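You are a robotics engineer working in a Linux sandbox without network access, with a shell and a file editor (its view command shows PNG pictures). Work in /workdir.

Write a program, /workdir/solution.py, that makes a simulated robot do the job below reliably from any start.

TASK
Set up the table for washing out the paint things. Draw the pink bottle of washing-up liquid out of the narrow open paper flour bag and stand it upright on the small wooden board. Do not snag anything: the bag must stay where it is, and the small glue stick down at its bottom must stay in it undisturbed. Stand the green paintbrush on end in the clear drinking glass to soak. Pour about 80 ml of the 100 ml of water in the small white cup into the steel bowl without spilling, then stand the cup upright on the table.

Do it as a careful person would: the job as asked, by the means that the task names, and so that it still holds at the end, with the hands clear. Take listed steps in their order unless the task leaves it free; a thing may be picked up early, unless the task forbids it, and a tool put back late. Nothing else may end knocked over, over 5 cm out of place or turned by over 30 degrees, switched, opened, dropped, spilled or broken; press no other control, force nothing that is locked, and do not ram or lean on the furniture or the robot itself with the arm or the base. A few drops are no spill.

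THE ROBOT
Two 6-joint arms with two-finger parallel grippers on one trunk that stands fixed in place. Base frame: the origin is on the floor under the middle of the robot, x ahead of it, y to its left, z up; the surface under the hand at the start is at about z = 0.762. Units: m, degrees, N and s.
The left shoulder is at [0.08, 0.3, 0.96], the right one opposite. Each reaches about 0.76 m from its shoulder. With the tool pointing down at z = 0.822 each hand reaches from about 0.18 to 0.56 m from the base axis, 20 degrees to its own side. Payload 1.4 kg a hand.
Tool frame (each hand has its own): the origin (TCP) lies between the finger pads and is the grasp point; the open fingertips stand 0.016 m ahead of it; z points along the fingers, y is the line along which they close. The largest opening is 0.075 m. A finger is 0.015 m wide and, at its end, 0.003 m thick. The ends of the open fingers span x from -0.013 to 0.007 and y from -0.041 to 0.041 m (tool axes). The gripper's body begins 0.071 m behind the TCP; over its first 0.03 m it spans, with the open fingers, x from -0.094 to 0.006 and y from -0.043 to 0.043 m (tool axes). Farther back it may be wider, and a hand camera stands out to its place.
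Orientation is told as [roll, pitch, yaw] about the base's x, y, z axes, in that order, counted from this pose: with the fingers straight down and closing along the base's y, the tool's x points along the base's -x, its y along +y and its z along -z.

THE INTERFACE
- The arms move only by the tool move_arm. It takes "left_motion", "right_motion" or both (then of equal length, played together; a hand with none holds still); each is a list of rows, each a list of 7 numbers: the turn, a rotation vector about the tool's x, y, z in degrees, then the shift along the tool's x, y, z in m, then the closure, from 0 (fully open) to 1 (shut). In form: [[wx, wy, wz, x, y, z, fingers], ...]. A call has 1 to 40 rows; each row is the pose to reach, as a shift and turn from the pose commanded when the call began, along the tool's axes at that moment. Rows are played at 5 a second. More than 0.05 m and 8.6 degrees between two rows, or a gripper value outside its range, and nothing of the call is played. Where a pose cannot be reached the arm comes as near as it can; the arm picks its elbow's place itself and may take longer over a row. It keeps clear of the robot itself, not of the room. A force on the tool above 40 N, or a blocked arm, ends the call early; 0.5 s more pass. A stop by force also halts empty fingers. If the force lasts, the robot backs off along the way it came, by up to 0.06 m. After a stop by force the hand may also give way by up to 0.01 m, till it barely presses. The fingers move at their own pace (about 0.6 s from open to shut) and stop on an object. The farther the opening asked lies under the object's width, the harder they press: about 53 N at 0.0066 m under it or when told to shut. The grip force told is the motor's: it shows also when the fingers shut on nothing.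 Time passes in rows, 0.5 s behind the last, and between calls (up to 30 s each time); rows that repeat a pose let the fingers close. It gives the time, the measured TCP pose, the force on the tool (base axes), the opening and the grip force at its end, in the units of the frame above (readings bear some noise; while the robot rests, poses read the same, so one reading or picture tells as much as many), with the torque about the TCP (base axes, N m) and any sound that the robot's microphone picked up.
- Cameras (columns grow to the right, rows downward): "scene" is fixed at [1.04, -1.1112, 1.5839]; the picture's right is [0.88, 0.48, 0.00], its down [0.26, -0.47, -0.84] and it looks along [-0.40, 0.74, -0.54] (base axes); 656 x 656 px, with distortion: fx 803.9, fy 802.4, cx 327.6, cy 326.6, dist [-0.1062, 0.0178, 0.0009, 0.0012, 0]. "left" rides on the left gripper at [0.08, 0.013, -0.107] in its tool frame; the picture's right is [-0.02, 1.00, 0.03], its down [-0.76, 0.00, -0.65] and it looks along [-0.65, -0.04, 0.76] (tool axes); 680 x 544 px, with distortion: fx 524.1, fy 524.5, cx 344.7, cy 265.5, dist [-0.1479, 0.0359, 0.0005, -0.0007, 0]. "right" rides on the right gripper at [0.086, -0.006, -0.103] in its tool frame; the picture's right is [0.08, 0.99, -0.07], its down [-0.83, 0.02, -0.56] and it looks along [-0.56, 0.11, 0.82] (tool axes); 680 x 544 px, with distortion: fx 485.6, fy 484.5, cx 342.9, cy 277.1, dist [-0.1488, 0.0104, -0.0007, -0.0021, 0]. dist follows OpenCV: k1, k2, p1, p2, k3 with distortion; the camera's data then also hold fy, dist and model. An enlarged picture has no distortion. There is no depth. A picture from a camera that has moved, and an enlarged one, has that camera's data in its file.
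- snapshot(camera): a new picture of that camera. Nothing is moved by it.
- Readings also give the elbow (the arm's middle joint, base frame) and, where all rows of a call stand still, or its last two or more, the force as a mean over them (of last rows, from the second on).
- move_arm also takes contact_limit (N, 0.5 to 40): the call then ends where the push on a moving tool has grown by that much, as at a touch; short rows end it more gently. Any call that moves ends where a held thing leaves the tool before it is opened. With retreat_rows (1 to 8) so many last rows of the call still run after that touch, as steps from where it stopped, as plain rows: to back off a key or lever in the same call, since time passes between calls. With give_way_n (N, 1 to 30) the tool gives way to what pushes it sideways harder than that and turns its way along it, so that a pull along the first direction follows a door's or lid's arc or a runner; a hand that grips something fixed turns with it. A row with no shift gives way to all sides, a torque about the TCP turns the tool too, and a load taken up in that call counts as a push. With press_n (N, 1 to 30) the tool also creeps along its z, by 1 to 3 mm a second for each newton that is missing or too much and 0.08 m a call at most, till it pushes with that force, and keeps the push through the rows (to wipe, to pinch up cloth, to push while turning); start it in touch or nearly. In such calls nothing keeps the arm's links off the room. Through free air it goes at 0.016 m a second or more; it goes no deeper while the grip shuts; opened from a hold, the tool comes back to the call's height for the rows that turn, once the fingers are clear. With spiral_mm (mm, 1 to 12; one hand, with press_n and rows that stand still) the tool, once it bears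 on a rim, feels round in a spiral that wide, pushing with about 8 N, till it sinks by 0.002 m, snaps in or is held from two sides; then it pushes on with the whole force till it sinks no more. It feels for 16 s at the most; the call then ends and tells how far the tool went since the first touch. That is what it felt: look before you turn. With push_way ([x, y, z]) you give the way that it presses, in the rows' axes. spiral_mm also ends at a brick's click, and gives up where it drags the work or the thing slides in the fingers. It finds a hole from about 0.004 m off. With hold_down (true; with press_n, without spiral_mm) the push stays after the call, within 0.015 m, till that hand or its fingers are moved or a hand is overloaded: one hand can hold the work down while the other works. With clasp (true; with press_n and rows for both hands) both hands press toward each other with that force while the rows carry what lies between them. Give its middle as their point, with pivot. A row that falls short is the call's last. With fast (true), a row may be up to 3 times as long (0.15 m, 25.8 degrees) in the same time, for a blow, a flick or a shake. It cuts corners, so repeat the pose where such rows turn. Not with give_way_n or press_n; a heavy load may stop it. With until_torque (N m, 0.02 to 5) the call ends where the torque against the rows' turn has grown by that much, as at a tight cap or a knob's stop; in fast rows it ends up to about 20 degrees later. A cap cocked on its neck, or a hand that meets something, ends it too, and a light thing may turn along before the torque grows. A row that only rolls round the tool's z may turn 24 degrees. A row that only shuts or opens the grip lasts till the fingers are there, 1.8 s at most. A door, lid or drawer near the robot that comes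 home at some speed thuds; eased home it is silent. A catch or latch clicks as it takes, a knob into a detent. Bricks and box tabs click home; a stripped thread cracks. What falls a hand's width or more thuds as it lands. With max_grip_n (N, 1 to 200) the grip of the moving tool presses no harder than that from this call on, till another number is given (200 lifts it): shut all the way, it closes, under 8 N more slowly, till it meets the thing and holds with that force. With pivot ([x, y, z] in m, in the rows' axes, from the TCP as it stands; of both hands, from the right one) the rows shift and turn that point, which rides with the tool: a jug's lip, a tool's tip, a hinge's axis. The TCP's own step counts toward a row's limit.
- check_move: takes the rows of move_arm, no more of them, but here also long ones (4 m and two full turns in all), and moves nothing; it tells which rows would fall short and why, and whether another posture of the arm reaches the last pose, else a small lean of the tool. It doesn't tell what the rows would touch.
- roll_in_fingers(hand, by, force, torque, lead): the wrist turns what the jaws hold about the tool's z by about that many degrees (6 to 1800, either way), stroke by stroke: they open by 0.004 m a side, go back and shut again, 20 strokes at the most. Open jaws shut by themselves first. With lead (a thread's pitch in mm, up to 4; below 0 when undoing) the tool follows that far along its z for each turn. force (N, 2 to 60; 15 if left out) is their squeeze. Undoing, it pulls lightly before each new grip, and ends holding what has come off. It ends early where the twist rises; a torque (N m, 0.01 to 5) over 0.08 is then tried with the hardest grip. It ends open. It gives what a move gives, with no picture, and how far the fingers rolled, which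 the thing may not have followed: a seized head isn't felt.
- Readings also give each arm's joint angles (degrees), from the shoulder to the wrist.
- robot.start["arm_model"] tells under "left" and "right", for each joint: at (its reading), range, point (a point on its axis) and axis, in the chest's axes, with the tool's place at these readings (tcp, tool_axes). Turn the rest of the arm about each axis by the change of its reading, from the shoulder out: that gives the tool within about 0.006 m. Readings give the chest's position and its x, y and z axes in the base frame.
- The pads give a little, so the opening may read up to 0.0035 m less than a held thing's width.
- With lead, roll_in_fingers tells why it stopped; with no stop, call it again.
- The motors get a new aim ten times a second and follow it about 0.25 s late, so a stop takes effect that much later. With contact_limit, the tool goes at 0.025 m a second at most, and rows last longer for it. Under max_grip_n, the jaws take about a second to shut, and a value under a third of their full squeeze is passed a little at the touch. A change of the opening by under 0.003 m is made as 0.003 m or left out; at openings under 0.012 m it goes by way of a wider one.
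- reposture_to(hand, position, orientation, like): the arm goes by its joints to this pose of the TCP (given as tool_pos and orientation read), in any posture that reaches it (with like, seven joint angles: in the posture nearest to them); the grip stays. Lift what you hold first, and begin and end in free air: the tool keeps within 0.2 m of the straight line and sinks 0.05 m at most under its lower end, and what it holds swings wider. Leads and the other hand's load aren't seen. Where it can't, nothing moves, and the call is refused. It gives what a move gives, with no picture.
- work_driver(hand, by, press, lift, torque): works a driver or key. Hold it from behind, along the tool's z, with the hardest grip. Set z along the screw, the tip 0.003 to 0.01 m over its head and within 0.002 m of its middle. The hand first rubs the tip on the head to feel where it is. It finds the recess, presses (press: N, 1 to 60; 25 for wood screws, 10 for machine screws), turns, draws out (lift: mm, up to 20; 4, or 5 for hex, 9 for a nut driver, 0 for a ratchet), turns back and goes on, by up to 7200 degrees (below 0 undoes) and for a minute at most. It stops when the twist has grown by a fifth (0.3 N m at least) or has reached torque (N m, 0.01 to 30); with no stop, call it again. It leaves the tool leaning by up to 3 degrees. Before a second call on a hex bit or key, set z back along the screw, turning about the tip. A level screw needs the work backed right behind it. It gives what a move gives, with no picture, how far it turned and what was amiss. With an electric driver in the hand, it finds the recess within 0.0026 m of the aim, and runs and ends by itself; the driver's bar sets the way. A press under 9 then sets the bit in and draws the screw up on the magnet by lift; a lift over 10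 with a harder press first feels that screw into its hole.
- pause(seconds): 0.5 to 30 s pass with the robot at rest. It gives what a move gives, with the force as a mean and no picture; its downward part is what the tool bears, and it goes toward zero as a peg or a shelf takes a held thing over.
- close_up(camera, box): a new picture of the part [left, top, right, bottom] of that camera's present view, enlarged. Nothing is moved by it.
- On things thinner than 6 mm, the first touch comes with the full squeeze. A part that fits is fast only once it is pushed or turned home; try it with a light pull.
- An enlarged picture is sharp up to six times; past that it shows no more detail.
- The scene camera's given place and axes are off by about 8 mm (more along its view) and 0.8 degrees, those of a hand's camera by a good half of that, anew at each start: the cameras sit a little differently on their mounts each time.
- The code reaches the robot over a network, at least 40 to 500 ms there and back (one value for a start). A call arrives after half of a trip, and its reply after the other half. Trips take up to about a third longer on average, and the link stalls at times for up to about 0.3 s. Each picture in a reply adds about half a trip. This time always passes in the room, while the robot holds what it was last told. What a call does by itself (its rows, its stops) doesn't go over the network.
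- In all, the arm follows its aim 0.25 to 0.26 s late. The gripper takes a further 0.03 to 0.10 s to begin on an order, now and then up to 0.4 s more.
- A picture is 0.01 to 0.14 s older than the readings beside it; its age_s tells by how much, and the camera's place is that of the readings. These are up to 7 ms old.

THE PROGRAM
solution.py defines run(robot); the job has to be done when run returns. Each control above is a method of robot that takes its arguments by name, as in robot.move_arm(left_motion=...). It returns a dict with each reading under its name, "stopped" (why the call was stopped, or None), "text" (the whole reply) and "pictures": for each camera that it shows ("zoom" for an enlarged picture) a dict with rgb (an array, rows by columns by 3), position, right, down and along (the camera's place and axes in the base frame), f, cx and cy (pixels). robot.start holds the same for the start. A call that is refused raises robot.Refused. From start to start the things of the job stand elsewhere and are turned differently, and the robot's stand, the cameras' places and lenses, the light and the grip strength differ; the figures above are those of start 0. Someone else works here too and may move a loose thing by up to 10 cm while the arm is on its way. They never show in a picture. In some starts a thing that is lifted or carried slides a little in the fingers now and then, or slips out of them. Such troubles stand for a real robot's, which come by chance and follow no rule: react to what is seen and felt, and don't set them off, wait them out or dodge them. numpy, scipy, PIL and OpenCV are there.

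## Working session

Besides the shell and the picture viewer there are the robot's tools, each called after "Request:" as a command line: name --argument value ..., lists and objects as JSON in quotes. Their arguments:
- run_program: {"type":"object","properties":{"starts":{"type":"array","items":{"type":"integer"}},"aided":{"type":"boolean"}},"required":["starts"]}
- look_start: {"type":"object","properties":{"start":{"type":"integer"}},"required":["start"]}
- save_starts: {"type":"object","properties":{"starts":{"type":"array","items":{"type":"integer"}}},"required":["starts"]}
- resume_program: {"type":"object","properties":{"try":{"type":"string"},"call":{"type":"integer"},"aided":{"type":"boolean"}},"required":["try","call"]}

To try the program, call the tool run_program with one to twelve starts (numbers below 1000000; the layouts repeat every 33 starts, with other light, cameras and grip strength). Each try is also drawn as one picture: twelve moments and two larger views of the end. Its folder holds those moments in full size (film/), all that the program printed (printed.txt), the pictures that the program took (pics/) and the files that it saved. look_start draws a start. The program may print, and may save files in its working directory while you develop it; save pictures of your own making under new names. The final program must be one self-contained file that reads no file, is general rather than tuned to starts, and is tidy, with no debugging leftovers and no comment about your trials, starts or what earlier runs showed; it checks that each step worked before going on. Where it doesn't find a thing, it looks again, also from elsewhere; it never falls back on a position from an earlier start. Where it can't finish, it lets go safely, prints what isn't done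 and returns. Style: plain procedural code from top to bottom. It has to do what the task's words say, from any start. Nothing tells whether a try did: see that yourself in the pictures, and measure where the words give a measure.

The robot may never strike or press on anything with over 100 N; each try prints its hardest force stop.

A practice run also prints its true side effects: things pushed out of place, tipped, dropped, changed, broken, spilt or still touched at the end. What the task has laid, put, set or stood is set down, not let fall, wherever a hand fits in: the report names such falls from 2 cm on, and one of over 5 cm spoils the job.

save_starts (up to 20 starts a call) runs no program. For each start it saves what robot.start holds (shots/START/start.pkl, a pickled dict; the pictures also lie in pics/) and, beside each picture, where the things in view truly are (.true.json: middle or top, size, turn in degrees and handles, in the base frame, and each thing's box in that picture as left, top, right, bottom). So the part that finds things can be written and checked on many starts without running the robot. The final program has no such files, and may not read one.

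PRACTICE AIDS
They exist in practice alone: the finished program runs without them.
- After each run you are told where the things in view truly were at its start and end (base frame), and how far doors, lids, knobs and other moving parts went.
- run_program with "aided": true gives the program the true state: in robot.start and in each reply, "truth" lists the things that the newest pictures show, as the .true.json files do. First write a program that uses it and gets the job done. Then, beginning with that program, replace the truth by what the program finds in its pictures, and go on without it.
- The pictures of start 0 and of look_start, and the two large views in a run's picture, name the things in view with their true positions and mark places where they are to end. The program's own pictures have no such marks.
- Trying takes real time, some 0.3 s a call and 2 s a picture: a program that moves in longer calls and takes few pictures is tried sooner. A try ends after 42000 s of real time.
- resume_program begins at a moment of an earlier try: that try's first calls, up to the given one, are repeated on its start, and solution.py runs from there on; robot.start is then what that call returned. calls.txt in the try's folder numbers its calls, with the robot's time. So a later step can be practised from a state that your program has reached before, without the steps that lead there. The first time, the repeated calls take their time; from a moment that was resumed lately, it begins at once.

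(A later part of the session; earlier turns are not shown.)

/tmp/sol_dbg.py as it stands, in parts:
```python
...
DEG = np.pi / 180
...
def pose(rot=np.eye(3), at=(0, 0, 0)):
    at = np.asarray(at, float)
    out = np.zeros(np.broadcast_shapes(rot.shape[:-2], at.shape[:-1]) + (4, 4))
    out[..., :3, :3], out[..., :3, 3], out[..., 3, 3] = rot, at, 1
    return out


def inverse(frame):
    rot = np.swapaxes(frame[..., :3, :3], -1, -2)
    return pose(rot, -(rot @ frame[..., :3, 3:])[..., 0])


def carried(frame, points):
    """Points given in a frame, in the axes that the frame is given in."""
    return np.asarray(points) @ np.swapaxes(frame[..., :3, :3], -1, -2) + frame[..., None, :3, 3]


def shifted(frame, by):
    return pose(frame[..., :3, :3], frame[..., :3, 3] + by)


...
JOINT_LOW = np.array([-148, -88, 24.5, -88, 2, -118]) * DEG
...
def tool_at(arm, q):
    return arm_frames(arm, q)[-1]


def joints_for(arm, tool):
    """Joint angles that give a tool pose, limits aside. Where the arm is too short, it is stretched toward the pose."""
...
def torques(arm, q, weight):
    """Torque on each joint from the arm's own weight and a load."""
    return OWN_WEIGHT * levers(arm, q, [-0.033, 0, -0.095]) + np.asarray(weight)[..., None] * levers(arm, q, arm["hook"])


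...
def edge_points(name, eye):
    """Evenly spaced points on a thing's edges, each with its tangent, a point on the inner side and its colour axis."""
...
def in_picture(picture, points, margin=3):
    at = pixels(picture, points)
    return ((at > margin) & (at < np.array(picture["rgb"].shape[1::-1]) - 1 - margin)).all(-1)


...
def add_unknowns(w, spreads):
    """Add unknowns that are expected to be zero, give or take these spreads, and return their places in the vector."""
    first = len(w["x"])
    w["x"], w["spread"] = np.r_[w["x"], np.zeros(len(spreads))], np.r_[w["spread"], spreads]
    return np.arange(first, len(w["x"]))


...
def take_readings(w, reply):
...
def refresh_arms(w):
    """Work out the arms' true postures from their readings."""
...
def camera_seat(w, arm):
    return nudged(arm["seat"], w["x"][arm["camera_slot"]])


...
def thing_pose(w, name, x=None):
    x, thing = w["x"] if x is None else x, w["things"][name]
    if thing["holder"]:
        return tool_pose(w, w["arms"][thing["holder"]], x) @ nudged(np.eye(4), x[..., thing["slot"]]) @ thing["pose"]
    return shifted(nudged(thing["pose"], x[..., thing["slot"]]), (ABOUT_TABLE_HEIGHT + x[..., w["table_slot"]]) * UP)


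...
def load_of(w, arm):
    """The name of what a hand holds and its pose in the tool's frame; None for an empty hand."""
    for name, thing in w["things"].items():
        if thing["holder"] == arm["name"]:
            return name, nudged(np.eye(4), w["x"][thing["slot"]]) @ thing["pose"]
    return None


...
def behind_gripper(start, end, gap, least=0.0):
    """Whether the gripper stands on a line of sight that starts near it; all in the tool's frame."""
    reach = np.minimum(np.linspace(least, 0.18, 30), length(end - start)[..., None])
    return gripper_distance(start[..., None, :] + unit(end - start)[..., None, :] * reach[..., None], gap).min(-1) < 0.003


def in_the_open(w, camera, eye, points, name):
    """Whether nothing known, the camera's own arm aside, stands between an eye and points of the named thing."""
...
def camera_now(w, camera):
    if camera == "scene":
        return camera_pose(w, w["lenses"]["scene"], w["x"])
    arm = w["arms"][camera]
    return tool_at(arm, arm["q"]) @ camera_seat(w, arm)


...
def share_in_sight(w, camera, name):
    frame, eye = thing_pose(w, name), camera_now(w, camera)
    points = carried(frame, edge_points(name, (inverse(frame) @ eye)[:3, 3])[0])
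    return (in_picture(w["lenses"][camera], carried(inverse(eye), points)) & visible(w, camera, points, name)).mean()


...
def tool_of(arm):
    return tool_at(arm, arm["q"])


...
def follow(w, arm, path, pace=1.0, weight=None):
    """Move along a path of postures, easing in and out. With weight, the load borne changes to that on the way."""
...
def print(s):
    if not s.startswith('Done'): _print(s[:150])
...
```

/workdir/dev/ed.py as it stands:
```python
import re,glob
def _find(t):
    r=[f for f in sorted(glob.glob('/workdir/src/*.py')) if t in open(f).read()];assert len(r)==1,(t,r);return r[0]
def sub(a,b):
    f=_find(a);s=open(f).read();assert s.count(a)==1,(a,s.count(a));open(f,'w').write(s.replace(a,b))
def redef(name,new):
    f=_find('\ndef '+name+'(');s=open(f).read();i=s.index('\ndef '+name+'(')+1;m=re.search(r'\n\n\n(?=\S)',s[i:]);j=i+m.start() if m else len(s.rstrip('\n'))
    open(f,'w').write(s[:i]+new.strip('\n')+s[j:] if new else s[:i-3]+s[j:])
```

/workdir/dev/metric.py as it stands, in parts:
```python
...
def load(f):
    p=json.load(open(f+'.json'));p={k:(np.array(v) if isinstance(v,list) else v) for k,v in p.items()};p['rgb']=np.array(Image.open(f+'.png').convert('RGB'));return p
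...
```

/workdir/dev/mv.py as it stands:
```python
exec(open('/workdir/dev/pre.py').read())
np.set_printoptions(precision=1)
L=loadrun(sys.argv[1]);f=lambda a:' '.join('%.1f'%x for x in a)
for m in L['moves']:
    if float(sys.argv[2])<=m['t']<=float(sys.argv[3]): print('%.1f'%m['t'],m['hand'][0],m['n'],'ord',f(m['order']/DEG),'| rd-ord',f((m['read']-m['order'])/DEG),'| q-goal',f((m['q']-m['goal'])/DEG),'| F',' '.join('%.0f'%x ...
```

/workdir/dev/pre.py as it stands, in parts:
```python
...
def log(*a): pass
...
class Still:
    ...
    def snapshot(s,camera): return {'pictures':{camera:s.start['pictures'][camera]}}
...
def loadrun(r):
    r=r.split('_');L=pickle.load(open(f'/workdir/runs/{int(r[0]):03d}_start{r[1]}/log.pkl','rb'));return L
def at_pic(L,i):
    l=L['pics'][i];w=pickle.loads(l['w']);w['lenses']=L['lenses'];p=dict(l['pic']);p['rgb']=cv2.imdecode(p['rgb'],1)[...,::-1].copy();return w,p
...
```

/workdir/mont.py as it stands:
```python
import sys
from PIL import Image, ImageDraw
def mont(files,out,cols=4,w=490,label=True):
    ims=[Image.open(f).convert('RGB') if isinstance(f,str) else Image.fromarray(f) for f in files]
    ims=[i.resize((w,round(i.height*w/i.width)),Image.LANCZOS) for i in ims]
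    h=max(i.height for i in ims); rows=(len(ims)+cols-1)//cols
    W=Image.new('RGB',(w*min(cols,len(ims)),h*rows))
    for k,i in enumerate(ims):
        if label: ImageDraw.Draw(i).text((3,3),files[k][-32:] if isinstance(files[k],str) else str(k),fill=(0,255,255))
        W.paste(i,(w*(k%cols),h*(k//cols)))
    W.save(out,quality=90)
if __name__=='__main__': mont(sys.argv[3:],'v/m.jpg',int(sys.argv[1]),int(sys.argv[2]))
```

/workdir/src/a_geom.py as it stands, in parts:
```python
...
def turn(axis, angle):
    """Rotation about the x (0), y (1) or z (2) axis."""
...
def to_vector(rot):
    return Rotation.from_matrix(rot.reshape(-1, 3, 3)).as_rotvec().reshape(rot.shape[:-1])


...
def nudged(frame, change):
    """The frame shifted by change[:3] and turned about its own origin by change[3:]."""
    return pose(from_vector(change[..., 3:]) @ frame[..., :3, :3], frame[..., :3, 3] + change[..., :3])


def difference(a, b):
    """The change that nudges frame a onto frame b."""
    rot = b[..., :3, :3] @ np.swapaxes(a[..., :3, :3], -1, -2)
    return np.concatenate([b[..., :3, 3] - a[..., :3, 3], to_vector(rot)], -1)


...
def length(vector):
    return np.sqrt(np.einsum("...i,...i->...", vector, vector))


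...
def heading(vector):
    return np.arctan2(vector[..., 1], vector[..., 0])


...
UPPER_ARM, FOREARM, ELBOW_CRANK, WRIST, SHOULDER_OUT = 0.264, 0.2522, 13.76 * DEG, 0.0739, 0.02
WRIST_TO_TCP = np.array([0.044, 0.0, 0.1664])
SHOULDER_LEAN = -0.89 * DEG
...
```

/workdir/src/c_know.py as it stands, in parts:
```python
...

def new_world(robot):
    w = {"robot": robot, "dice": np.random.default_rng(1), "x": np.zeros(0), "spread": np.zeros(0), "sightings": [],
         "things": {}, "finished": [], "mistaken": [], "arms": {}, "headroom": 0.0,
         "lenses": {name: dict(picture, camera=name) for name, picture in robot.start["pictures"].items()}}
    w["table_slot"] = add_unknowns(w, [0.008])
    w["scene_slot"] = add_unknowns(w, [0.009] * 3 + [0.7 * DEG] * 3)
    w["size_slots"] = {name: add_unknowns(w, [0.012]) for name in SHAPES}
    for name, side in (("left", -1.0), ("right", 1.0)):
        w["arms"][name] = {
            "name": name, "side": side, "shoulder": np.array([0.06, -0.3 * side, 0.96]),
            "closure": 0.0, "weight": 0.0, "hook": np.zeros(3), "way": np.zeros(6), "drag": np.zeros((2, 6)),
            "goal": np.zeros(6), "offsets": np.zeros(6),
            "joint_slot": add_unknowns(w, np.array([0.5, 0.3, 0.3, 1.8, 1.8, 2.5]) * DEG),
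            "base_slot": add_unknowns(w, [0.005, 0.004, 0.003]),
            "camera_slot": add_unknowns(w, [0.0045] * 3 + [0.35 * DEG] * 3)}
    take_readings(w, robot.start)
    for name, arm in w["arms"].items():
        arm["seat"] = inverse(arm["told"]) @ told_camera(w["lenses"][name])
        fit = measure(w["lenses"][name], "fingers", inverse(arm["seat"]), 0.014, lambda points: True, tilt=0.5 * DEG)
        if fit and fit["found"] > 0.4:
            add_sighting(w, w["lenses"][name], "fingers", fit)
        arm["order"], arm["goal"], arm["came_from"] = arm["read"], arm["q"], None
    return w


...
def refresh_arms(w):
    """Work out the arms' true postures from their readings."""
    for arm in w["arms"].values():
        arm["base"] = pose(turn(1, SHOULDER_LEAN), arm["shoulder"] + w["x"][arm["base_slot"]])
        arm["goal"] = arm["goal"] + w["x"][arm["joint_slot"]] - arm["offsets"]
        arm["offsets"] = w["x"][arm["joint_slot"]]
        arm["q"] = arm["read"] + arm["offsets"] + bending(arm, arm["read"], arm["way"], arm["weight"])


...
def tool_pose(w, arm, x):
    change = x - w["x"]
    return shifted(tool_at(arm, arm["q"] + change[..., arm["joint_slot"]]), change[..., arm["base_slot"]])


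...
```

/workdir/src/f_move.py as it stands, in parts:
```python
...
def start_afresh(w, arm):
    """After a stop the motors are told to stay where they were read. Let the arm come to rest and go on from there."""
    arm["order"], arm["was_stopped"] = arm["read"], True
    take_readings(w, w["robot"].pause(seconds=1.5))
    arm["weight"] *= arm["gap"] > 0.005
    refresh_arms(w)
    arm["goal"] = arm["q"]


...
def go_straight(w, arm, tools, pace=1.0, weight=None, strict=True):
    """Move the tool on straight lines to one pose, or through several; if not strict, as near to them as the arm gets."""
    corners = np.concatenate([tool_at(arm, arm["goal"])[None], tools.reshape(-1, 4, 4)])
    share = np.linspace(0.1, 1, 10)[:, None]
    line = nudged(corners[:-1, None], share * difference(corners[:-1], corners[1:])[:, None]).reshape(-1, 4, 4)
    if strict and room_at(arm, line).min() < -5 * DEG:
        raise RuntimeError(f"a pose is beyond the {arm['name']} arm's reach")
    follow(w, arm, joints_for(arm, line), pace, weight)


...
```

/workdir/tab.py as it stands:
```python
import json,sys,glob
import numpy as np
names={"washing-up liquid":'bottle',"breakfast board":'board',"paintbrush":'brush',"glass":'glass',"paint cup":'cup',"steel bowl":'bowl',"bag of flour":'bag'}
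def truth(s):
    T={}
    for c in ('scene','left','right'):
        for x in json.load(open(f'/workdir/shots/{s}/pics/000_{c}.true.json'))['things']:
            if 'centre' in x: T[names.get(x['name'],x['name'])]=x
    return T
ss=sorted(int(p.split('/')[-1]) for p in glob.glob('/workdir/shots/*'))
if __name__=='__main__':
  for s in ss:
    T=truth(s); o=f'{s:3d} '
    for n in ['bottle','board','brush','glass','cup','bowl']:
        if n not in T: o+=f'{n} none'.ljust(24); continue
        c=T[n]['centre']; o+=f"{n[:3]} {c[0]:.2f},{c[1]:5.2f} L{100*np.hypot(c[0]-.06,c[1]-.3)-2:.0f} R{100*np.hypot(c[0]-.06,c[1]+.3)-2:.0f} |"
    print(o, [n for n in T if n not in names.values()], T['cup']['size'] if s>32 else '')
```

```bash
cd /workdir && cat > /tmp/g.py <<'E'
exec(open('/workdir/dev/pre.py').read())
np.set_printoptions(precision=1)
L=loadrun('11_62')
for i in (103,108,109,111,112,114,115,121,134):
    w,p=at_pic(L,i);a=w['arms']['right'];T=L['pics'][i]['truth']
    print(i,p['camera'],np.array(p['position'])*1000,{n:T[n]['centre'] for n in ('cup','bowl') if n in T},'told',a['told'][:3,3]*1000,'model',tool_of(a)[:3,3]*1000,'fk',tool_at(dict(a,base=pose(at=a['shoulder'])),a['read'])[:3,3]*1000)
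E
python3 /tmp/g.py; grep -E " 3(5[3-9]|6[0-6])\." runs/011_start62/calls.txt; python3 dev/mv.py 11_62 345 367
```

```text
103 scene [1262.5 -271.7 1682.9] {'cup': [0.568, -0.434, 0.836], 'bowl': [0.831, -0.317, 0.815]} told [ 563.1 -431.2  847.1] model [ 558.8 -427.8  862.2] fk [ 563.2 -431.4  847.4]
108 scene [1262.5 -271.7 1682.9] {'cup': [0.726, -0.355, 0.922], 'bowl': [0.831, -0.317, 0.815]} told [ 722.4 -352.5  938.2] model [ 718.5 -349.   950.4] fk [ 722.5 -352.4  938.8]
109 scene [1262.5 -271.7 1682.9] {'cup': [0.726, -0.355, 0.922], 'bowl': [0.831, -0.317, 0.815]} told [ 722.4 -352.5  938.2] model [ 718.  -350.4  950.8] fk [ 722.5 -352.4  938.8]
111 scene [1262.5 -271.7 1682.9] {'cup': [0.726, -0.355, 0.922], 'bowl': [0.831, -0.317, 0.815]} told [ 722.4 -352.5  938.2] model [ 718.  -350.7  950.9] fk [ 722.5 -352.4  938.8]
112 scene [1262.5 -271.7 1682.9] {'cup': [0.775, -0.347, 0.91], 'bowl': [0.831, -0.317, 0.815]} told [ 763.9 -337.8  930.5] model [ 758.7 -336.   942.3] fk [ 763.9 -338.3  930.5]
114 scene [1262.5 -271.7 1682.9] {'cup': [0.775, -0.347, 0.91], 'bowl': [0.831, -0.317, 0.815]} told [ 763.9 -337.8  930.5] model [ 758.7 -335.9  942.3] fk [ 763.9 -338.3  930.5]
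115 scene [1262.5 -271.7 1682.9] {'cup': [0.775, -0.347, 0.91], 'bowl': [0.831, -0.317, 0.815]} told [ 763.9 -337.8  930.5] model [ 758.7 -336.   942.3] fk [ 763.9 -338.3  930.5]
121 scene [1262.5 -271.7 1682.9] {'cup': [0.774, -0.356, 0.905], 'bowl': [0.831, -0.317, 0.815]} told [ 763.1 -337.8  925.4] model [ 758.5 -335.   937.8] fk [ 763.2 -337.6  925.7]
134 scene [1262.5 -271.7 1682.9] {'cup': [0.773, -0.346, 0.916], 'bowl': [0.831, -0.317, 0.815]} told [ 762.4 -341.2  934.8] model [ 757.4 -336.3  947.5] fk [ 762.2 -341.3  934.9]
233 353.4 s move_arm
234 354.5 s move_arm
235 354.7 s close_up
236 355.2 s snapshot
237 355.8 s close_up
238 356.2 s close_up
239 356.6 s snapshot
240 357.5 s close_up
241 362.1 s move_arm
242 363.3 s move_arm
243 363.5 s close_up
244 363.9 s snapshot
245 364.5 s close_up
246 365.0 s close_up
247 366.5 s move_arm
351.0 r 18 ord -9.2 53.2 58.1 4.2 67.0 -11.9 | rd-ord -0.3 0.2 1.5 1.9 0.5 0.3 | q-goal -0.1 0.4 0.4 0.3 0.1 0.1 | F -8 3 -3 w1.5
352.2 r 2 ord -9.2 51.2 57.7 3.4 66.9 -12.0 | rd-ord -0.4 2.1 1.3 2.6 0.5 0.1 | q-goal -0.2 0.3 -0.2 0.2 -0.0 -0.2 | F 4 -2 -3 w1.5
353.4 r 2 ord -9.1 50.9 59.1 3.2 66.9 -11.5 | rd-ord -0.3 1.2 1.8 2.0 0.6 -0.3 | q-goal 0.0 -0.9 1.7 -0.6 0.1 -0.1 | F 8 -3 -4 w1.5
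354.5 r 2 ord -9.1 52.8 57.9 3.9 66.9 -11.5 | rd-ord -0.2 -0.5 1.8 2.1 0.6 -0.3 | q-goal 0.1 -0.7 0.5 0.2 0.1 -0.1 | F -8 0 -2 w1.5
362.1 r 14 ord -8.6 66.0 37.8 7.0 61.6 -11.6 | rd-ord -0.2 -0.2 2.0 2.6 0.7 0.4 | q-goal 0.1 -0.0 0.9 0.4 0.2 0.1 | F -15 3 -2 w1.5
363.3 r 2 ord -8.6 66.0 36.9 6.6 61.4 -11.7 | rd-ord -0.2 0.0 2.2 2.3 0.8 0.2 | q-goal 0.1 0.2 0.2 -0.3 0.1 -0.1 | F -5 -1 -2 w1.5
366.5 r 3 ord -8.7 63.6 42.1 3.3 61.3 -11.7 | rd-ord -0.2 2.1 1.4 2.9 0.8 0.2 | q-goal 0.1 0.4 1.1 0.3 0.1 -0.2 | F 9 -2 -3 w1.5
```

```bash
cd /workdir && cat > /tmp/g.py <<'E'
exec(open('/workdir/dev/pre.py').read())
np.set_printoptions(precision=0)
for r,rng in (('8_29',(135,138,145,150,155,159,163,166)),('11_62',(100,103,109,115,121,125,129,134)),('11_51',(105,108,114,119,122,125,128,131,134))):
  L=loadrun(r);print(r)
  for i in rng:
    w,p=at_pic(L,i);a=w['arms']['right'];T=L['pics'][i]['truth']
    t=tool_of(a);h=load_of(w,a)[1]
    print(i,'read',a['read']/DEG,'way',a['way'],'cup-in-told',1000*carried(inverse(a['told']),[T['cup']['centre']])[0],'est',1000*carried(h,[[0,0,.03]])[0],'d',1000*(T['cup']['centre']-a['told'][:3,3]),'tq',' '.join('%.2f'%x for x in torques(a,a['read'],a['weight'])[3:]))
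E
python3 /tmp/g.py
```

```text
8_29
135 read [-12.  18. 143. -40.  98.   2.] way [-1. -1. -1.  1.  1. -1.] cup-in-told [ 1. -3.  5.] est [13. -0. 19.] d [ 3. -4. -3.] tq 1.82 -0.06 0.01
138 read [-12.  18. 143. -40.  98.   2.] way [-1. -1. -1.  1.  1. -1.] cup-in-told [ 1. -3.  5.] est [14.  0. 19.] d [ 3. -4. -3.] tq 1.82 -0.06 0.01
145 read [  3.  70.  30.  22. 109.   8.] way [ 1.  1. -1.  1.  1.  1.] cup-in-told [  4. -13.  23.] est [14.  0. 19.] d [ 13. -19. -14.] tq 1.76 -0.14 0.01
150 read [-0. 68. 32. 24. 97. 22.] way [ 1. -1.  1. -1. -1. -1.] cup-in-told [  0. -11.  21.] est [14.  0. 20.] d [ 14. -13. -14.] tq 1.75 -0.02 -0.05
155 read [-6. 71. 30. 24. 82. 38.] way [-1.  1. -1. -1. -1.  1.] cup-in-told [-2. -5. 19.] est [14.  0. 19.] d [ 15.  -4. -12.] tq 1.68 0.14 -0.11
159 read [-10.  75.  27.  22.  66.  55.] way [-1.  1. -1.  1. -1.  1.] cup-in-told [-4. -1. 17.] est [14.  0. 19.] d [16.  0. -9.] tq 1.55 0.26 -0.14
163 read [  3.  69.  31.  22. 109.   8.] way [ 1. -1.  1. -1.  1. -1.] cup-in-told [  4. -13.  23.] est [13.  0. 20.] d [ 13. -19. -14.] tq 1.61 -0.12 0.01
166 read [-14.  28. 144. -52.  89.  -3.] way [ 1.  1.  1. -1.  1.  1.] cup-in-told [ 0. -5.  7.] est [13.  0. 20.] d [ 5. -6. -4.] tq 1.46 0.01 0.00
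11_62
100 read [-16.  32. 121. -37.  84.  -4.] way [-1. -1. -1.  1. -1.  1.] cup-in-told [ 8. -2. 10.] est [22.  0. 20.] d [  5.  -3. -11.] tq 1.83 0.04 0.00
103 read [-16.  32. 121. -37.  84.  -4.] way [-1. -1. -1.  1. -1.  1.] cup-in-told [ 8. -2. 10.] est [21.  1. 23.] d [  5.  -3. -11.] tq 1.83 0.04 0.00
109 read [ -9.  52.  60.   6.  68. -12.] way [ 1.  1. -1.  1. -1.  1.] cup-in-told [13. -3. 10.] est [22. -1. 21.] d [  4.  -3. -16.] tq 1.74 0.13 0.00
115 read [ -9.  66.  39.   9.  62. -12.] way [ 1.  1. -1. -1. -1. -1.] cup-in-told [ 17. -13.  14.] est [22. -0. 22.] d [ 11.  -9. -20.] tq 1.78 0.15 0.00
121 read [ -6.  65.  40.  14.  72. -28.] way [ 1.  1. -1. -1.  1. -1.] cup-in-told [ 21. -14.  14.] est [22. -0. 22.] d [ 11. -18. -20.] tq 1.80 0.08 0.06
125 read [ -1.  65.  38.  18.  86. -46.] way [-1. -1.  1. -1.  1.  1.] cup-in-told [ 24. -11.  17.] est [22. -0. 22.] d [ 11. -24. -17.] tq 1.73 -0.03 0.10
129 read [  3.  66.  40.  16.  99. -61.] way [ 1.  1.  1. -1.  1. -1.] cup-in-told [ 32. -11.  16.] est [22. -0. 21.] d [  8. -35. -10.] tq 1.64 -0.13 0.12
134 read [ -9.  65.  40.   9.  62. -12.] way [-1. -1. -1.  1. -1.  1.] cup-in-told [15. -8. 14.] est [21. -0. 21.] d [ 11.  -5. -19.] tq 1.62 0.12 0.00
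11_51
105 read [ 16.  61.  56.  14. 118.  24.] way [-1. -1. -1.  1. -1.  1.] cup-in-told [11.  2.  5.] est [ 6. -0.  6.] d [ -1.   3. -12.] tq 1.44 -0.22 -0.01
108 read [ 16.  61.  56.  14. 118.  24.] way [-1. -1. -1.  1. -1.  1.] cup-in-told [11.  2.  5.] est [ 6. -0.  6.] d [ -1.   3. -12.] tq 1.44 -0.22 -0.01
114 read [-12.   8. 132.  -5.  52. -32.] way [-1.  1.  1. -1. -1. -1.] cup-in-told [ 9.  2. 12.] est [ 5. -0.  8.] d [  2.   4. -14.] tq 1.30 0.32 0.00
119 read [-10.  11. 128.   1.  55. -35.] way [-1.  1.  1. -1. -1. -1.] cup-in-told [ 8.  2. 11.] est [10. -0.  8.] d [  2.   3. -13.] tq 1.19 0.31 0.00
122 read [ -2.  15. 120.  14.  73. -39.] way [ 1.  1. -1.  1.  1. -1.] cup-in-told [8. 1. 8.] est [ 5. -0.  6.] d [ -1.  -2. -12.] tq 1.00 0.12 0.02
125 read [  6.  23. 106.  32.  95. -38.] way [ 1.  1. -1.  1.  1.  1.] cup-in-told [6. 1. 6.] est [ 5. -0.  7.] d [-3. -4. -8.] tq 0.57 -0.16 0.04
128 read [ 13.  33.  92.  48. 111. -35.] way [ 1.  1. -1.  1.  1.  1.] cup-in-told [ 5. -1.  4.] est [ 5. -0.  7.] d [-2. -6. -3.] tq 0.12 -0.35 0.05
131 read [-10.  11. 127.   2.  56. -35.] way [-1. -1. -1.  1. -1.  1.] cup-in-told [ 9.  2. 11.] est [21. -0.  9.] d [  1.   3. -14.] tq 1.07 0.26 0.00
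134 read [ 14.  69.  46.  22. 111.  22.] way [ 1.  1.  1. -1. -1. -1.] cup-in-told [6. 1. 8.] est [20. -0.  8.] d [  2.   1. -10.] tq 1.11 -0.13 -0.00
```

```bash
cd /workdir && cat > /tmp/g.py <<'E'
exec(open('/workdir/dev/pre.py').read())
np.set_printoptions(precision=0)
import os
for d in sorted(glob.glob('/workdir/runs/0*')):
  r=os.path.basename(d);r=str(int(r[:3]))+'_'+r[9:]
  if int(r.split('_')[0])<7 or not os.path.exists(d+'/log.pkl'): continue
  L=loadrun(r);o=[]
  for f in L['fits']:
    if 'misfit' not in f or f['n']=='bag': continue
    w=pickle.loads(L['pics'][f['i']]['w']);h=w['things'].get(f['n'],{}).get('holder')
    if h==f['cam']: continue
    h=h or f['cam']
    if h=='scene': continue
    j3=w['arms'][h]['read'][2]/DEG
    if j3<52: o.append('%s%s%d:%.0f'%(f['cam'][0],f['n'][:3],j3,f['misfit']))
  print(r,'J4off',[round(a['offsets'][3]/DEG,1) for a in w['arms'].values()],' '.join(o[:22]))
E
python3 /tmp/g.py
```

```text
7_2 J4off [np.float64(-0.6), np.float64(-1.1)] rbru37:1 rbru44:0 rbru48:1 lcup49:1
7_23 J4off [np.float64(3.5), np.float64(3.9)] 
7_4 J4off [np.float64(-3.2), np.float64(3.0)] sbot50:2
8_12 J4off [np.float64(0.5), np.float64(1.2)] 
8_17 J4off [np.float64(1.3), np.float64(1.1)] rbru41:0 rbru48:1 rcup30:5
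8_18 J4off [np.float64(-0.8), np.float64(0.9)] sbot31:14 sbot31:6
8_23 J4off [np.float64(3.9), np.float64(4.3)] scup42:20
8_29 J4off [np.float64(3.0), np.float64(-4.5)] sbot51:4 sbot51:2 sbru46:4 lbru46:7 scup31:93
8_5 J4off [np.float64(-0.5), np.float64(-1.1)] rbru44:1 rbru50:0 sbru51:1 sbru51:1 rcup29:2
10_17 J4off [np.float64(1.2), np.float64(1.2)] rcup21:21 scup35:0 rbow28:3 scup28:2 rbow26:2 scup26:5 scup26:14 scup30:1
10_5 J4off [np.float64(-0.8), np.float64(-1.0)] rcup17:3 rcup22:2 rcup21:3 rcup51:2 rcup37:1 scup36:13 scup21:1 scup21:1 scup21:0 scup21:0 scup21:16 scup21:0 scup21:1 scup21:0 scup21:0 scup21:14 scup21:0 scup21:0 scup21:0 scup21:0 scup21:17 scup21:0
11_132 J4off [np.float64(2.2), np.float64(1.3)] rbru44:3 rbru50:2 scup40:11 scup49:4 scup47:2 scup47:7 scup46:6 scup46:3 scup46:3 scup46:1
11_38 J4off [np.float64(-0.3), np.float64(-1.2)] rbru49:5 rcup28:43 rcup29:0
11_40 J4off [np.float64(-0.9), np.float64(-0.4)] sbru42:4 lbru42:3 scup39:5 scup41:0 scup38:1 scup36:0 scup35:1 scup35:6
11_42 J4off [np.float64(2.1), np.float64(0.3)] rbru51:0 rbru50:1 rbru48:3 rcup38:5 scup37:12 scup37:0 scup48:2 lcup48:3 scup48:19 scup46:7 scup50:1 lcup50:2 scup50:2 scup50:0 lcup50:3 scup50:1 lcup50:3 scup50:1 scup50:3 scup50:1 scup50:1 lcup50:5
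11_45 J4off [np.float64(0.2), np.float64(1.4)] 
11_46 J4off [np.float64(1.9), np.float64(3.6)] lbru38:1 lbru43:0 lbru47:1 sbru43:0 sbru43:1 rcup43:33 scup42:37 scup42:37 scup51:2 scup43:8
11_51 J4off [np.float64(-0.5), np.float64(0.7)] sbot33:2 sbot33:2 lbru50:0 lbru51:2 lbru51:2
11_62 J4off [np.float64(2.8), np.float64(-4.9)] sbru46:13 lbru46:25 sbru46:1 sbru37:2 lbru37:38 scup39:51 scup39:70 lcup39:22 scup38:59 scup39:52 scup40:49 lcup40:20 scup40:45 scup40:47 scup40:47 scup40:47 lcup40:19 scup40:43 scup40:47 lcup40:19 scup40:47 scup40:47
```

```bash
cd /workdir && ./lg 11_46 228 345 all | grep -E "cup|err|plan" | cut -c1-150; ./lg 11_46 | grep things;  ./lg 8_23 | grep -E "things|err" | tail -12 | cut -c1-150
```

```text
228 plan cup right 3.83 direct [-3.4 77.1 39.9 2. 86.8 -1.8]
238 . 75 right cup 0.81 misfit 2 
241 . 76 right cup 0.71 misfit 1 
245 . 77 right cup 0.71 misfit 4 
250 . 78 right cup 0.76 misfit 33 REFUSED
250 . 79 scene cup 0.79 misfit 5 
253 at grip off [ 0.3 0.2 1.6 0.4 -0. -0.1] gap 75.1 #80 err [-7.7 3.1 2.8] tilt 0 0
263 lifted off [-0.4 0.8 -1.8 -0. -0.2 0.1] gap 66.7 #81 err [-7.9 9.9 1.4] tilt 1 0
263 . 82 right cup 0.77 misfit 3 
263 . 83 scene cup 0.77 misfit 37 REFUSED
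263 grip change [-7.9 3.5 -0.1] off [-0.4 0.8 -1.8 -0. -0.2 0.1] gap 66.7 #84 err [-1. 9.5 6.8] tilt 1 1
263 . 85 scene cup 0.83 misfit 37 REFUSED
274 . 88 right cup 0.80 misfit 0 
274 . 89 scene cup 0.73 misfit 10 
274 . 90 left cup 0.83 misfit 2 
274 grip change [0.8 0.4 0.1] off [-0.9 0.4 -2.3 -0.2 0.5 0.1] gap 66.7 #91 err [-7.8 3.1 3.4] tilt 0 1
283 . 93 scene cup 0.77 misfit 2 
283 . 94 left cup 0.82 misfit 1 
283 grip change [-1.1 0. -0.4] off [-0.3 -0.4 -0.2 -0. -0.1 -0.1] gap 66.7 #95 err [-8.1 2.4 2.7] tilt 18 18
293 . 97 right cup 0.80 misfit 0 
293 . 98 scene cup 0.82 misfit 2 
293 grip change [ 0.6 -0.2 0.1] off [-0.9 0. -0.3 -0.4 0. -0.2] gap 66.7 #99 err [-7.8 2.4 3.7] tilt 41 41
302 . 101 right cup 0.80 misfit 0 
302 . 102 scene cup 0.87 misfit 8 
302 grip change [ 2. -0.1 -0.1] off [ 0.9 0.5 -0.9 -0.3 -0.2 0.1] gap 66.7 #103 err [-5.7 3. 5.9] tilt 60 60
312 poured 66.6 off [ 1.1 0.8 5.7 0.3 -0.6 -0.3] gap 66.7 #104 err [-4.9 6.3 8.7] tilt 66 66
325 . 105 right cup 0.77 misfit 1 
325 . 106 scene cup 0.75 misfit 10 
325 . 107 left cup 0.81 misfit 1 
325 grip change [-2. 2.8 0.8] off [ 2.2 -0.7 1.6 0.3 -0.3 -0.2] gap 65.9 #108 err [-8.8 2.1 3. ] tilt 1 0
325 . 109 scene cup 0.78 misfit 2 
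341 down off [ 1.1 -0.3 2.3 0.1 -0.6 0. ] gap 65.9 #111 err [-1.3 8. 2.3] tilt 1 1
 30 things bag [-10 1 3] bowl [-8 1 3] board [-9 2 3] bottle [-10 1 3] cup [-7 0 3] brush [-10 0 3] glass [-8 1 3]
209 grip change [ 0.3 -1.6 -0.6] off [-0.1 0.3 -0.5 0.5 -0.1 -0.3] gap 11.8 #99 err [-12.4 2.2 4. ] tilt 89 89
220 leaning off [ 0.2 0.1 1.6 -0.7 -0.2 0.1] gap 11.8 #100 err [-12.6 0.8 4.5] tilt 77 77
270 at grip off [ 1.5 0.9 0.9 0.3 -0.4 -0.1] gap 75.0 #116 err [-11.5 2. 4.3] tilt 0 0
279 lifted off [-0.4 -2.2 -0.3 -0.2 0.3 -0.2] gap 65.7 #117 err [-12.5 2.9 4.1] tilt 1 1
279 grip change [-0.6 0.2 0.5] off [-0.4 -2.2 -0.3 -0.2 0.3 -0.2] gap 65.7 #120 err [-12. 2.9 4.4] tilt 1 1
289 grip change [ 2.8 -0.8 -0. ] off [-0.4 0.8 0.7 0.1 0.3 0. ] gap 65.7 #126 err [-12.6 2.6 2.4] tilt 0 0
295 grip change [0.4 1.8 0.2] off [-0.4 -0.6 -0.7 0.1 0.2 -0.1] gap 65.7 #129 err [-12.1 2.7 3.6] tilt 18 18
303 grip change [-2.3 -1.8 -0.2] off [ 0.1 -0.8 -0.1 -0.7 -0.2 0.1] gap 65.7 #133 err [-8.5 1.5 6.4] tilt 39 39
311 grip change [-0.9 0.9 -0.6] off [ 0.4 -0.5 -0.6 -0.6 -0.3 -0. ] gap 65.7 #137 err [-2.9 3.1 6.7] tilt 60 60
319 poured 68.4 off [-0.7 0.1 -0.2 -0.3 0.1 -0. ] gap 65.7 #138 err [1. 4.5 8.4] tilt 68 68
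329 grip change [1.8 1. 0.6] off [ 0. 1.7 -0.4 0.2 0.2 0. ] gap 65.7 #140 err [-11.8 2.8 2.9] tilt 0 1
345 down off [-0.8 -0.6 0.3 0. 0. -0. ] gap 65.5 #143 err [-12.2 1.4 2.4] tilt 1 0
```

```bash
cd /workdir && cat > /tmp/exp.py <<'E'
import pickle
def run(robot):
    arm=dict(side=1.0,shoulder=np.array([.06,-.3,.96]));arm['base']=pose(turn(1,SHOULDER_LEAN),arm['shoulder'])
    q=np.array([-8.6,66.0,36.9,6.6,61.4,-11.7])*DEG;cur=tool_at(arm,q);R0=turn(2,-heading(cur[:3,2]))@cur[:3,:3];out=[]
    def go(T):
        nonlocal cur
        d=difference(cur,T);n=int(max(length(d[:3])/.012,length(d[3:])/(3*DEG)))+2
        st=inverse(cur)@nudged(cur,np.linspace(0,1,n+1)[1:,None]*d)
        r=robot.move_arm(right_motion=np.c_[to_vector(st[:,:3,:3])/DEG,st[:,:3,3],np.ones(n)].tolist());cur=T
        r=robot.snapshot(camera='right')
        out.append({k:v for k,v in r.items() if k!='pictures'});out[-1].update({k:v for k,v in robot.pause(seconds=.5).items() if k not in('pictures','truth')})
        pickle.dump(out,open('out.pkl','wb'))
    def at(j1,el,j3,az):
        b=j3*DEG-ELBOW_CRANK;L=np.sqrt(UPPER_ARM**2+FOREARM**2+2*UPPER_ARM*FOREARM*np.cos(b))
        R=turn(2,(j1+az)*DEG)@R0;z=turn(2,-j1*DEG)@R[:,2];p=np.arctan2(z[0],z[2])
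        return pose(R,arm['shoulder']+turn(2,j1*DEG)@[.02+L*np.cos(el*DEG)+WRIST*np.sin(p),0,L*np.sin(el*DEG)+WRIST*np.cos(p)]+R@WRIST_TO_TCP)
    for j1,el,az,js in ((-8,22,20,(40,30,26,50,60,75,95)),(-8,22,-20,(95,60,45,35,27)),(-35,22,0,(27,35,45,60,95)),(-35,50,0,(95,60,45,30)),(15,50,0,(30,45,60,95))):
        if j1==15: go(at(-10,50,30,0))
        for j3 in js: go(at(j1,el,j3,az))
E
cat src/a_geom.py /tmp/exp.py > solution.py
```

```text
(no output)
```

Request:
resume_program --try "011_start62" --call 243 --aided true

```text
start 62: the program ran to its end; ended at 462 s after 78 calls; force stops 0; side effects: paint cup is still touched; picture: runs/015_start62/film.png
truly, at the start (base frame, m): washing-up liquid middle [0.635, 0.021, 0.884], turned -85.0 degrees; breakfast board middle [0.63, 0.195, 0.774], turned -84.0 degrees; paintbrush middle [0.452, -0.129, 0.775], turned 28.0 degrees; paint cup middle [0.567, -0.435, 0.799], turned 19.0 degrees; steel bowl middle [0.831, -0.317, 0.815], turned 50.0 degrees; bag of flour middle [0.637, 0.006, 0.862], turned -85.0 degrees; glass middle [0.747, -0.056, 0.817], turned -61.0 degrees
truly, at the end (base frame, m): washing-up liquid middle [0.638, 0.191, 0.893], turned -70.0 degrees; breakfast board middle [0.63, 0.195, 0.774], turned -84.0 degrees; paintbrush middle [0.757, -0.084, 0.87], turned 111.0 degrees; paint cup middle [0.531, -0.172, 1.104], turned 36.0 degrees; steel bowl middle [0.831, -0.317, 0.815], turned 50.0 degrees; bag of flour middle [0.637, 0.006, 0.862], turned -85.0 degrees; glass middle [0.747, -0.056, 0.817], turned -61.0 degrees
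```

```bash
cd /workdir && cp /tmp/sol_dbg.py solution.py; cat > /tmp/g.py <<'E'
exec(open('/workdir/dev/pre.py').read())
np.set_printoptions(precision=0)
L=loadrun('11_62');w,p=at_pic(L,115);a=w['arms']['right']
O=pickle.load(open('/workdir/runs/015_start62/out.pkl','rb'))
for r in O:
    q0=a['read'];take_readings(w,r);a['way']=np.where(abs(a['read']-q0)>.2*DEG,np.sign(a['read']-q0),a['way']);refresh_arms(w)
    t=[t for t in r['truth'] if t['name']=='paint cup']
    if not t: print('none');continue
    t=t[0];f=thing_pose(w,'cup');e=1000*(t['centre']-carried(f,[[0,0,.03]])[0])+[4,4.5,-1.5]
    print(a['read']/DEG,'true-est',e,'in arm plane',turn(2,-a['read'][0])@e,'yaw',round(t['yaw']-heading(tool_of(a)[:3,2])/DEG),'tilt',t['tilt'],round(np.arccos(f[2,2])/DEG),r['chest position'],r['right_joint angles'][2])
E
python3 /tmp/g.py
```

```text
[-8. 57. 43. 13. 70. -9.] true-est [ 6. -8. -5.] in arm plane [ 7. -7. -5.] yaw 21 tilt 1 1 [0.0003, 0.0, 0.9599] 0.0
[-8. 60. 33. 18. 70. -9.] true-est [  9. -12.  -6.] in arm plane [ 11. -11.  -6.] yaw 21 tilt 2 2 [0.0003, 0.0, 0.9599] 0.0
[-8. 63. 29. 21. 71. -9.] true-est [ 11. -14.  -8.] in arm plane [ 12. -13.  -8.] yaw 21 tilt 0 1 [0.0003, 0.0, 0.9599] 0.0
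[-8. 53. 50. 10. 71. -9.] true-est [ 3. -5. -3.] in arm plane [ 4. -4. -3.] yaw 21 tilt 1 1 [0.0003, 0.0, 0.9599] 0.0
[-8. 49. 60.  5. 71. -8.] true-est [ 1. -0. -1.] in arm plane [ 1.  0. -1.] yaw 21 tilt 1 1 [0.0003, 0.0, 0.9599] 0.0
[-8. 41. 76. -3. 71. -8.] true-est [-1.  2. -0.] in arm plane [-2.  2. -0.] yaw 21 tilt 1 1 [0.0003, 0.0, 0.9599] 0.0
[ -8.  31.  96. -13.  71.  -8.] true-est [-0.  2. -1.] in arm plane [-1.  2. -1.] yaw 22 tilt 1 1 [0.0003, 0.0, 0.9599] 0.0
[ -8.  30.  97. -14. 109.   3.] true-est [-1.  2.  1.] in arm plane [-1.  2.  1.] yaw 22 tilt 2 1 [0.0003, 0.0, 0.9599] 0.0
[ -8.  46.  63.   3. 109.   3.] true-est [-0.  2.  0.] in arm plane [-1.  1.  0.] yaw 21 tilt 2 1 [0.0003, 0.0, 0.9599] 0.0
[ -8.  53.  49.  10. 109.   3.] true-est [ 4. -2. -3.] in arm plane [ 4. -2. -3.] yaw 21 tilt 2 1 [0.0003, 0.0, 0.9599] 0.0
[ -8.  58.  39.  15. 109.   3.] true-est [ 6. -7. -4.] in arm plane [ 7. -6. -4.] yaw 21 tilt 2 2 [0.0003, 0.0, 0.9599] 0.0
[ -8.  61.  31.  19. 109.   3.] true-est [  8. -10.  -6.] in arm plane [ 9. -9. -6.] yaw 21 tilt 1 1 [0.0003, 0.0, 0.9599] 0.0
[-35.  62.  29.  20.  91.  -3.] true-est [ -2. -10.  -5.] in arm plane [ 4. -9. -5.] yaw 21 tilt 3 1 [0.0003, 0.0, 0.9599] 0.0
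[-35.  61.  36.  17.  91.  -3.] true-est [-3. -6. -5.] in arm plane [ 1. -7. -5.] yaw 21 tilt 7 3 [0.0003, 0.0, 0.9599] 0.0
[-35.  55.  46.  11.  91.  -3.] true-est [-5. -3. -2.] in arm plane [-3. -5. -2.] yaw 21 tilt 5 2 [0.0003, 0.0, 0.9599] 0.0
[-35.  48.  60.   4.  91.  -3.] true-est [-6.  1.  0.] in arm plane [-5. -2.  0.] yaw 21 tilt 5 2 [0.0003, 0.0, 0.9599] 0.0
[-35.  31.  96. -14.  91.  -3.] true-est [-4.  2.  0.] in arm plane [-4. -1.  0.] yaw 22 tilt 5 1 [0.0003, 0.0, 0.9599] 0.0
[-34.   2.  96.  13.  91.  -2.] true-est [-4.  8.  0.] in arm plane [-8.  4.  0.] yaw 22 tilt 8 1 [0.0003, 0.0, 0.9599] 0.0
[-34.  18.  61.  31.  91.  -3.] true-est [-5.  7. -0.] in arm plane [-8.  3. -0.] yaw 22 tilt 7 1 [0.0003, 0.0, 0.9599] 0.0
[-35.  26.  46.  39.  91.  -3.] true-est [-5.  8.  0.] in arm plane [-9.  3.  0.] yaw 22 tilt 7 1 [0.0003, 0.0, 0.9599] 0.0
[-35.  33.  32.  46.  90.  -3.] true-est [-2.  3. -3.] in arm plane [-3.  2. -3.] yaw 22 tilt 7 1 [0.0003, 0.0, 0.9599] 0.0
[-10.  33.  32.  46.  90.  -3.] true-est [ 1. -4. -5.] in arm plane [ 2. -3. -5.] yaw 21 tilt 7 1 [0.0003, 0.0, 0.9599] 0.0
[15. 33. 32. 46. 90. -2.] true-est [ 6. -7. -6.] in arm plane [ 3. -9. -6.] yaw 21 tilt 10 1 [0.0003, 0.0, 0.9599] 0.0
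[15. 26. 46. 39. 90. -2.] true-est [-6.  1. -3.] in arm plane [-6.  3. -3.] yaw 22 tilt 10 1 [0.0003, 0.0, 0.9599] 0.0
[15. 19. 61. 32. 90. -2.] true-est [-6.  2. -2.] in arm plane [-5.  4. -2.] yaw 22 tilt 11 1 [0.0003, 0.0, 0.9599] 0.0
[15.  3. 96. 14. 90. -2.] true-est [-5.  2. -1.] in arm plane [-5.  3. -1.] yaw 22 tilt 11 1 [0.0003, 0.0, 0.9599] 0.0
```

```bash
cd /workdir && cat > /tmp/e.py <<'E'
exec(open('/workdir/dev/ed.py').read())
# both arms are reset by a stop
sub('''    """After a stop the motors are told to stay where they were read. Let the arm come to rest and go on from there."""
    arm["order"], arm["was_stopped"] = arm["read"], True
''','''    """After a stop all motors are told to stay where they were read. Let the arm come to rest and go on from there."""
    for each in w["arms"].values():
        each["order"] = each["read"]
    arm["was_stopped"] = True
''')
# stretch error
sub('''def new_world(robot):''','''def doubt_stretch(w, arm):
    """A nearly straight arm strays from its readings by a centimetre or two, and differently in each part of the room."""
    arm["stretch_slot"] = add_unknowns(w, [0.008] * 3 + [0.006] * 3).reshape(2, 3)


def astray(arm, q, x):
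    """The tool's shift that comes with straightening the elbow."""
    ramps = np.maximum([60 * DEG, 42 * DEG] - q[..., 2:3], 0) / (30 * DEG)
    return (ramps[..., None] * x[..., arm["stretch_slot"]]).sum(-2)


def new_world(robot):''')
sub('''            "camera_slot": add_unknowns(w, [0.0045] * 3 + [0.35 * DEG] * 3)}
''','''            "camera_slot": add_unknowns(w, [0.0045] * 3 + [0.35 * DEG] * 3)}
        doubt_stretch(w, w["arms"][name])
''')
sub('''        arm["base"] = pose(turn(1, SHOULDER_LEAN), arm["shoulder"] + w["x"][arm["base_slot"]])
''','''        shift = w["x"][arm["base_slot"]] + astray(arm, arm["read"], w["x"])
        arm["base"] = pose(turn(1, SHOULDER_LEAN), arm["shoulder"] + shift)
''')
sub('''    return shifted(tool_at(arm, arm["q"] + change[..., arm["joint_slot"]]), change[..., arm["base_slot"]])''',
'''    shift = change[..., arm["base_slot"]] + astray(arm, arm["read"], change)
    return shifted(tool_at(arm, arm["q"] + change[..., arm["joint_slot"]]), shift)''')
sub('''    follow(w, arm, joints_for(arm, line), pace, weight)
''','''    path, now = joints_for(arm, line), astray(arm, arm["read"], w["x"])
    for _ in range(4):
        path = (path + joints_for(arm, shifted(line, now - astray(arm, np.maximum(path, JOINT_LOW), w["x"])))) / 2
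    follow(w, arm, path, pace, weight)
''')
E
python3 /tmp/e.py; ./lg 11_51 326 404 all | grep -E "cup|grip"| cut -c1-120; cat pv.py dev/ova.py
```

```text
326 . 106 right cup 0.86 misfit 0 
326 . 107 scene cup 0.83 misfit 4 
326 grip change [-0.6 0.2 0.2] off [-0.3 -0.6 -1.2 0.2 -0.1 -0.1] gap 61.6 #108 err [-5. -4.9 -1.1] tilt 1 0
337 . 112 right cup 0.73 misfit 1 
337 . 113 scene cup 0.76 misfit 1 
337 grip change [-0.3 1. -5.2] off [-2.3 -0.4 -1.3 0. 0.6 -0.4] gap 61.4 #114 err [-5.7 -3.5 -1.2] tilt 6 5
337 . 115 scene cup 0.79 misfit 2 
342 . 118 scene cup 0.68 misfit 1 
342 grip change [ 5.5 0.4 -0.3] off [-1.8 -0.1 -0.2 -0.1 0.1 0.1] gap 61.4 #119 err [-9.2 -5.1 -6. ] tilt 1 0
345 pour psi 27 lip [ 1.9 4.6 97.6] 78.61 grip [ 0.6 -0.7 42.8] pitch 41
348 . 121 right cup 0.63 misfit 5 
348 grip change [-4.9 -2.3 -0.8] off [-2.2 -0.5 -1.3 -0.1 0.4 0.1] gap 61.4 #122 err [-7.1 -4.1 0. ] tilt 18 18
357 . 124 right cup 0.82 misfit 0 
357 grip change [-0.5 1.6 0.6] off [-0.6 1.1 -0.3 -0.1 0.1 -0.1] gap 61.4 #125 err [-6.4 -4.2 -1. ] tilt 40 41
364 . 127 right cup 0.86 misfit 0 
364 grip change [-0.2 0.2 0.1] off [ 1. 1.3 0.9 0.1 -0.3 0.2] gap 61.4 #128 err [-5.2 -4.1 -0.8] tilt 59 59
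384 . 130 scene cup 0.70 misfit 9 
384 grip change [16.6 1.2 -0.5] off [ 0.3 -2.9 0.4 -0.4 0.4 -0.4] gap 61.4 #131 err [-14.8 -8.7 -14.2] tilt 0 0
384 . 132 scene cup 0.69 misfit 11 
import sys,pickle,cv2,glob,numpy as np
from mont import mont
# pv.py COLS W run:idx,idx  (prefix f = fit overlays of that picture)
ims=[]
for a in sys.argv[3:]:
    r,ix=a.split(':');r=r.split('_');L=pickle.load(open(f'/workdir/runs/{int(r[0]):03d}_start{r[1]}/log.pkl','rb'))
    for i in ix.split(','):
        new=[f['im'] for f in L['fits'] if f['i']==int(i[1:])] if i[0]=='f' else [L['pics'][int(i)]['pic']['rgb']]
        for e in new:
            im=cv2.imdecode(e,1);im=np.ascontiguousarray(im if i[0]=='f' else im[...,::-1]);im=cv2.resize(im,None,fx=int(sys.argv[2])/im.shape[1],fy=int(sys.argv[2])/im.shape[1],interpolation=cv2.INTER_AREA)
            cv2.putText(im,r[1]+':'+i,(3,14),0,.45,(255,255,0));ims.append(im)
mont(ims,'/workdir/v/m.jpg',int(sys.argv[1]),int(sys.argv[2]),False)
exec(open('/workdir/dev/pre.py').read())
ims=[]
for s in sys.argv[3:]:
  r,ix=s.split(':');L=loadrun(r)
  for i in map(int,ix.split(',')):
    w,p=at_pic(L,i);im=p['rgb'];eye=inverse(camera_pose(w,p,w['x']))
    def dots(P,c):
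        for a in pixels(p,carried(eye,P)): cv2.circle(im,tuple(np.round(a*8).astype(int).tolist()),12,c,-1,cv2.LINE_AA,3)
    for a in w['arms'].values():
        F=arm_frames(a,a['q']);dots(np.array([f[:3,3] for f in F]),(255,0,0));dots(carried(F[-1],hand_balls(w,a,a['gap'])[[0,1,2,3,-1],:3]),(0,255,0))
    for n in w['things']:
        fr=thing_pose(w,n);dots(carried(fr,edge_points(n,inverse(eye@fr)[:3,3])[0][::3]),(0,255,255))
    cv2.putText(im,f'{r}:{i}',(3,20),0,.7,(255,255,0));ims.append(im)
mont(ims,'/workdir/v/m.jpg',int(sys.argv[1]),int(sys.argv[2]),False)
```

```bash
cd /workdir && python3 pv.py 4 280 11_51:130,f130,f118,112
```

```text
(no output)
```

View /workdir/v/m.jpg

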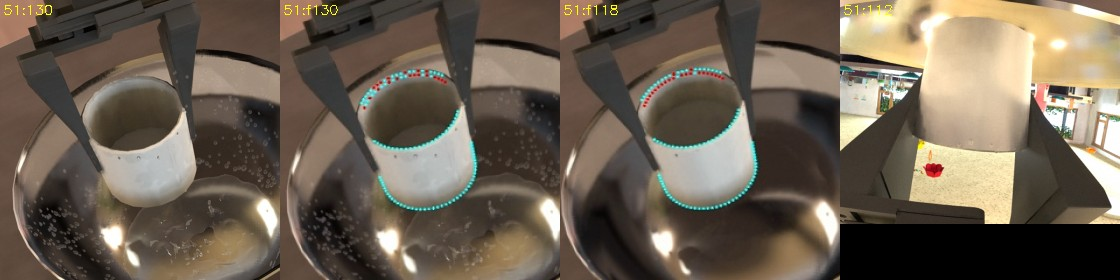

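```bash
cd /workdir && cat >> dev/pre.py <<'E'
_ap=at_pic
def at_pic(L,i):
    w,p=_ap(L,i)
    for a in w['arms'].values():
        if 'stretch_slot' not in a: doubt_stretch(w,a)
    return w,p
E
cat > /tmp/g.py <<'E'
exec(open('/workdir/dev/pre.py').read())
for r,ii in (('11_51',(56,61,114,119,131)),('11_62',(56,70,76)),('11_46',range(50,66)),('11_40',range(40,60))):
  L=loadrun(r)
  for i in ii:
    w,p=at_pic(L,i)
    for c,a in w['arms'].items():
      l=load_of(w,a)
      if l and l[0]!='bottle':
        n=l[0];frame,eye=thing_pose(w,n),camera_now(w,c);P=carried(frame,edge_points(n,(inverse(frame)@eye)[:3,3])[0])
        print(r,i,n,p['camera'],'inpic %.2f open %.2f notgrip %.2f all %.2f'%(in_picture(w['lenses'][c],carried(inverse(eye),P)).mean(),in_the_open(w,c,eye[:3,3],P,n).mean(),1-behind_gripper(camera_seat(w,a)[:3,3],carried(inverse(tool_of(a)),P),a['gap'],.04).mean(),share_in_sight(w,c,n)))
E
python3 /tmp/g.py; grep -h -E "(left|right) brush" runs/011*/log.txt | grep -E "poor|none" | wc -l
```

```text
11_51 56 brush scene inpic 1.00 open 1.00 notgrip 0.45 all 0.45
11_51 61 brush scene inpic 1.00 open 1.00 notgrip 0.42 all 0.42
11_51 114 cup scene inpic 1.00 open 0.93 notgrip 0.71 all 0.64
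11_51 119 cup scene inpic 1.00 open 0.64 notgrip 0.77 all 0.42
11_51 131 cup scene inpic 0.76 open 0.59 notgrip 0.91 all 0.49
11_62 56 brush scene inpic 1.00 open 1.00 notgrip 0.36 all 0.36
11_62 70 brush scene inpic 0.76 open 1.00 notgrip 0.55 all 0.30
11_62 76 brush scene inpic 0.67 open 1.00 notgrip 0.64 all 0.30
11_46 55 brush scene inpic 0.61 open 1.00 notgrip 0.68 all 0.29
11_46 56 brush scene inpic 0.61 open 1.00 notgrip 0.68 all 0.29
11_46 57 brush scene inpic 0.61 open 1.00 notgrip 0.68 all 0.29
11_46 58 brush scene inpic 0.61 open 1.00 notgrip 0.68 all 0.29
11_46 59 brush scene inpic 0.61 open 1.00 notgrip 0.68 all 0.29
11_46 60 brush scene inpic 0.61 open 1.00 notgrip 0.68 all 0.29
11_46 61 brush scene inpic 0.61 open 1.00 notgrip 0.68 all 0.29
11_46 62 brush scene inpic 0.59 open 1.00 notgrip 0.73 all 0.32
11_46 63 brush scene inpic 0.59 open 1.00 notgrip 0.73 all 0.32
11_40 56 brush scene inpic 0.76 open 1.00 notgrip 0.59 all 0.35
11_40 57 brush scene inpic 0.76 open 1.00 notgrip 0.59 all 0.35
11_40 58 brush scene inpic 0.77 open 1.00 notgrip 0.59 all 0.36
11_40 59 brush scene inpic 0.77 open 1.00 notgrip 0.59 all 0.36
4
```

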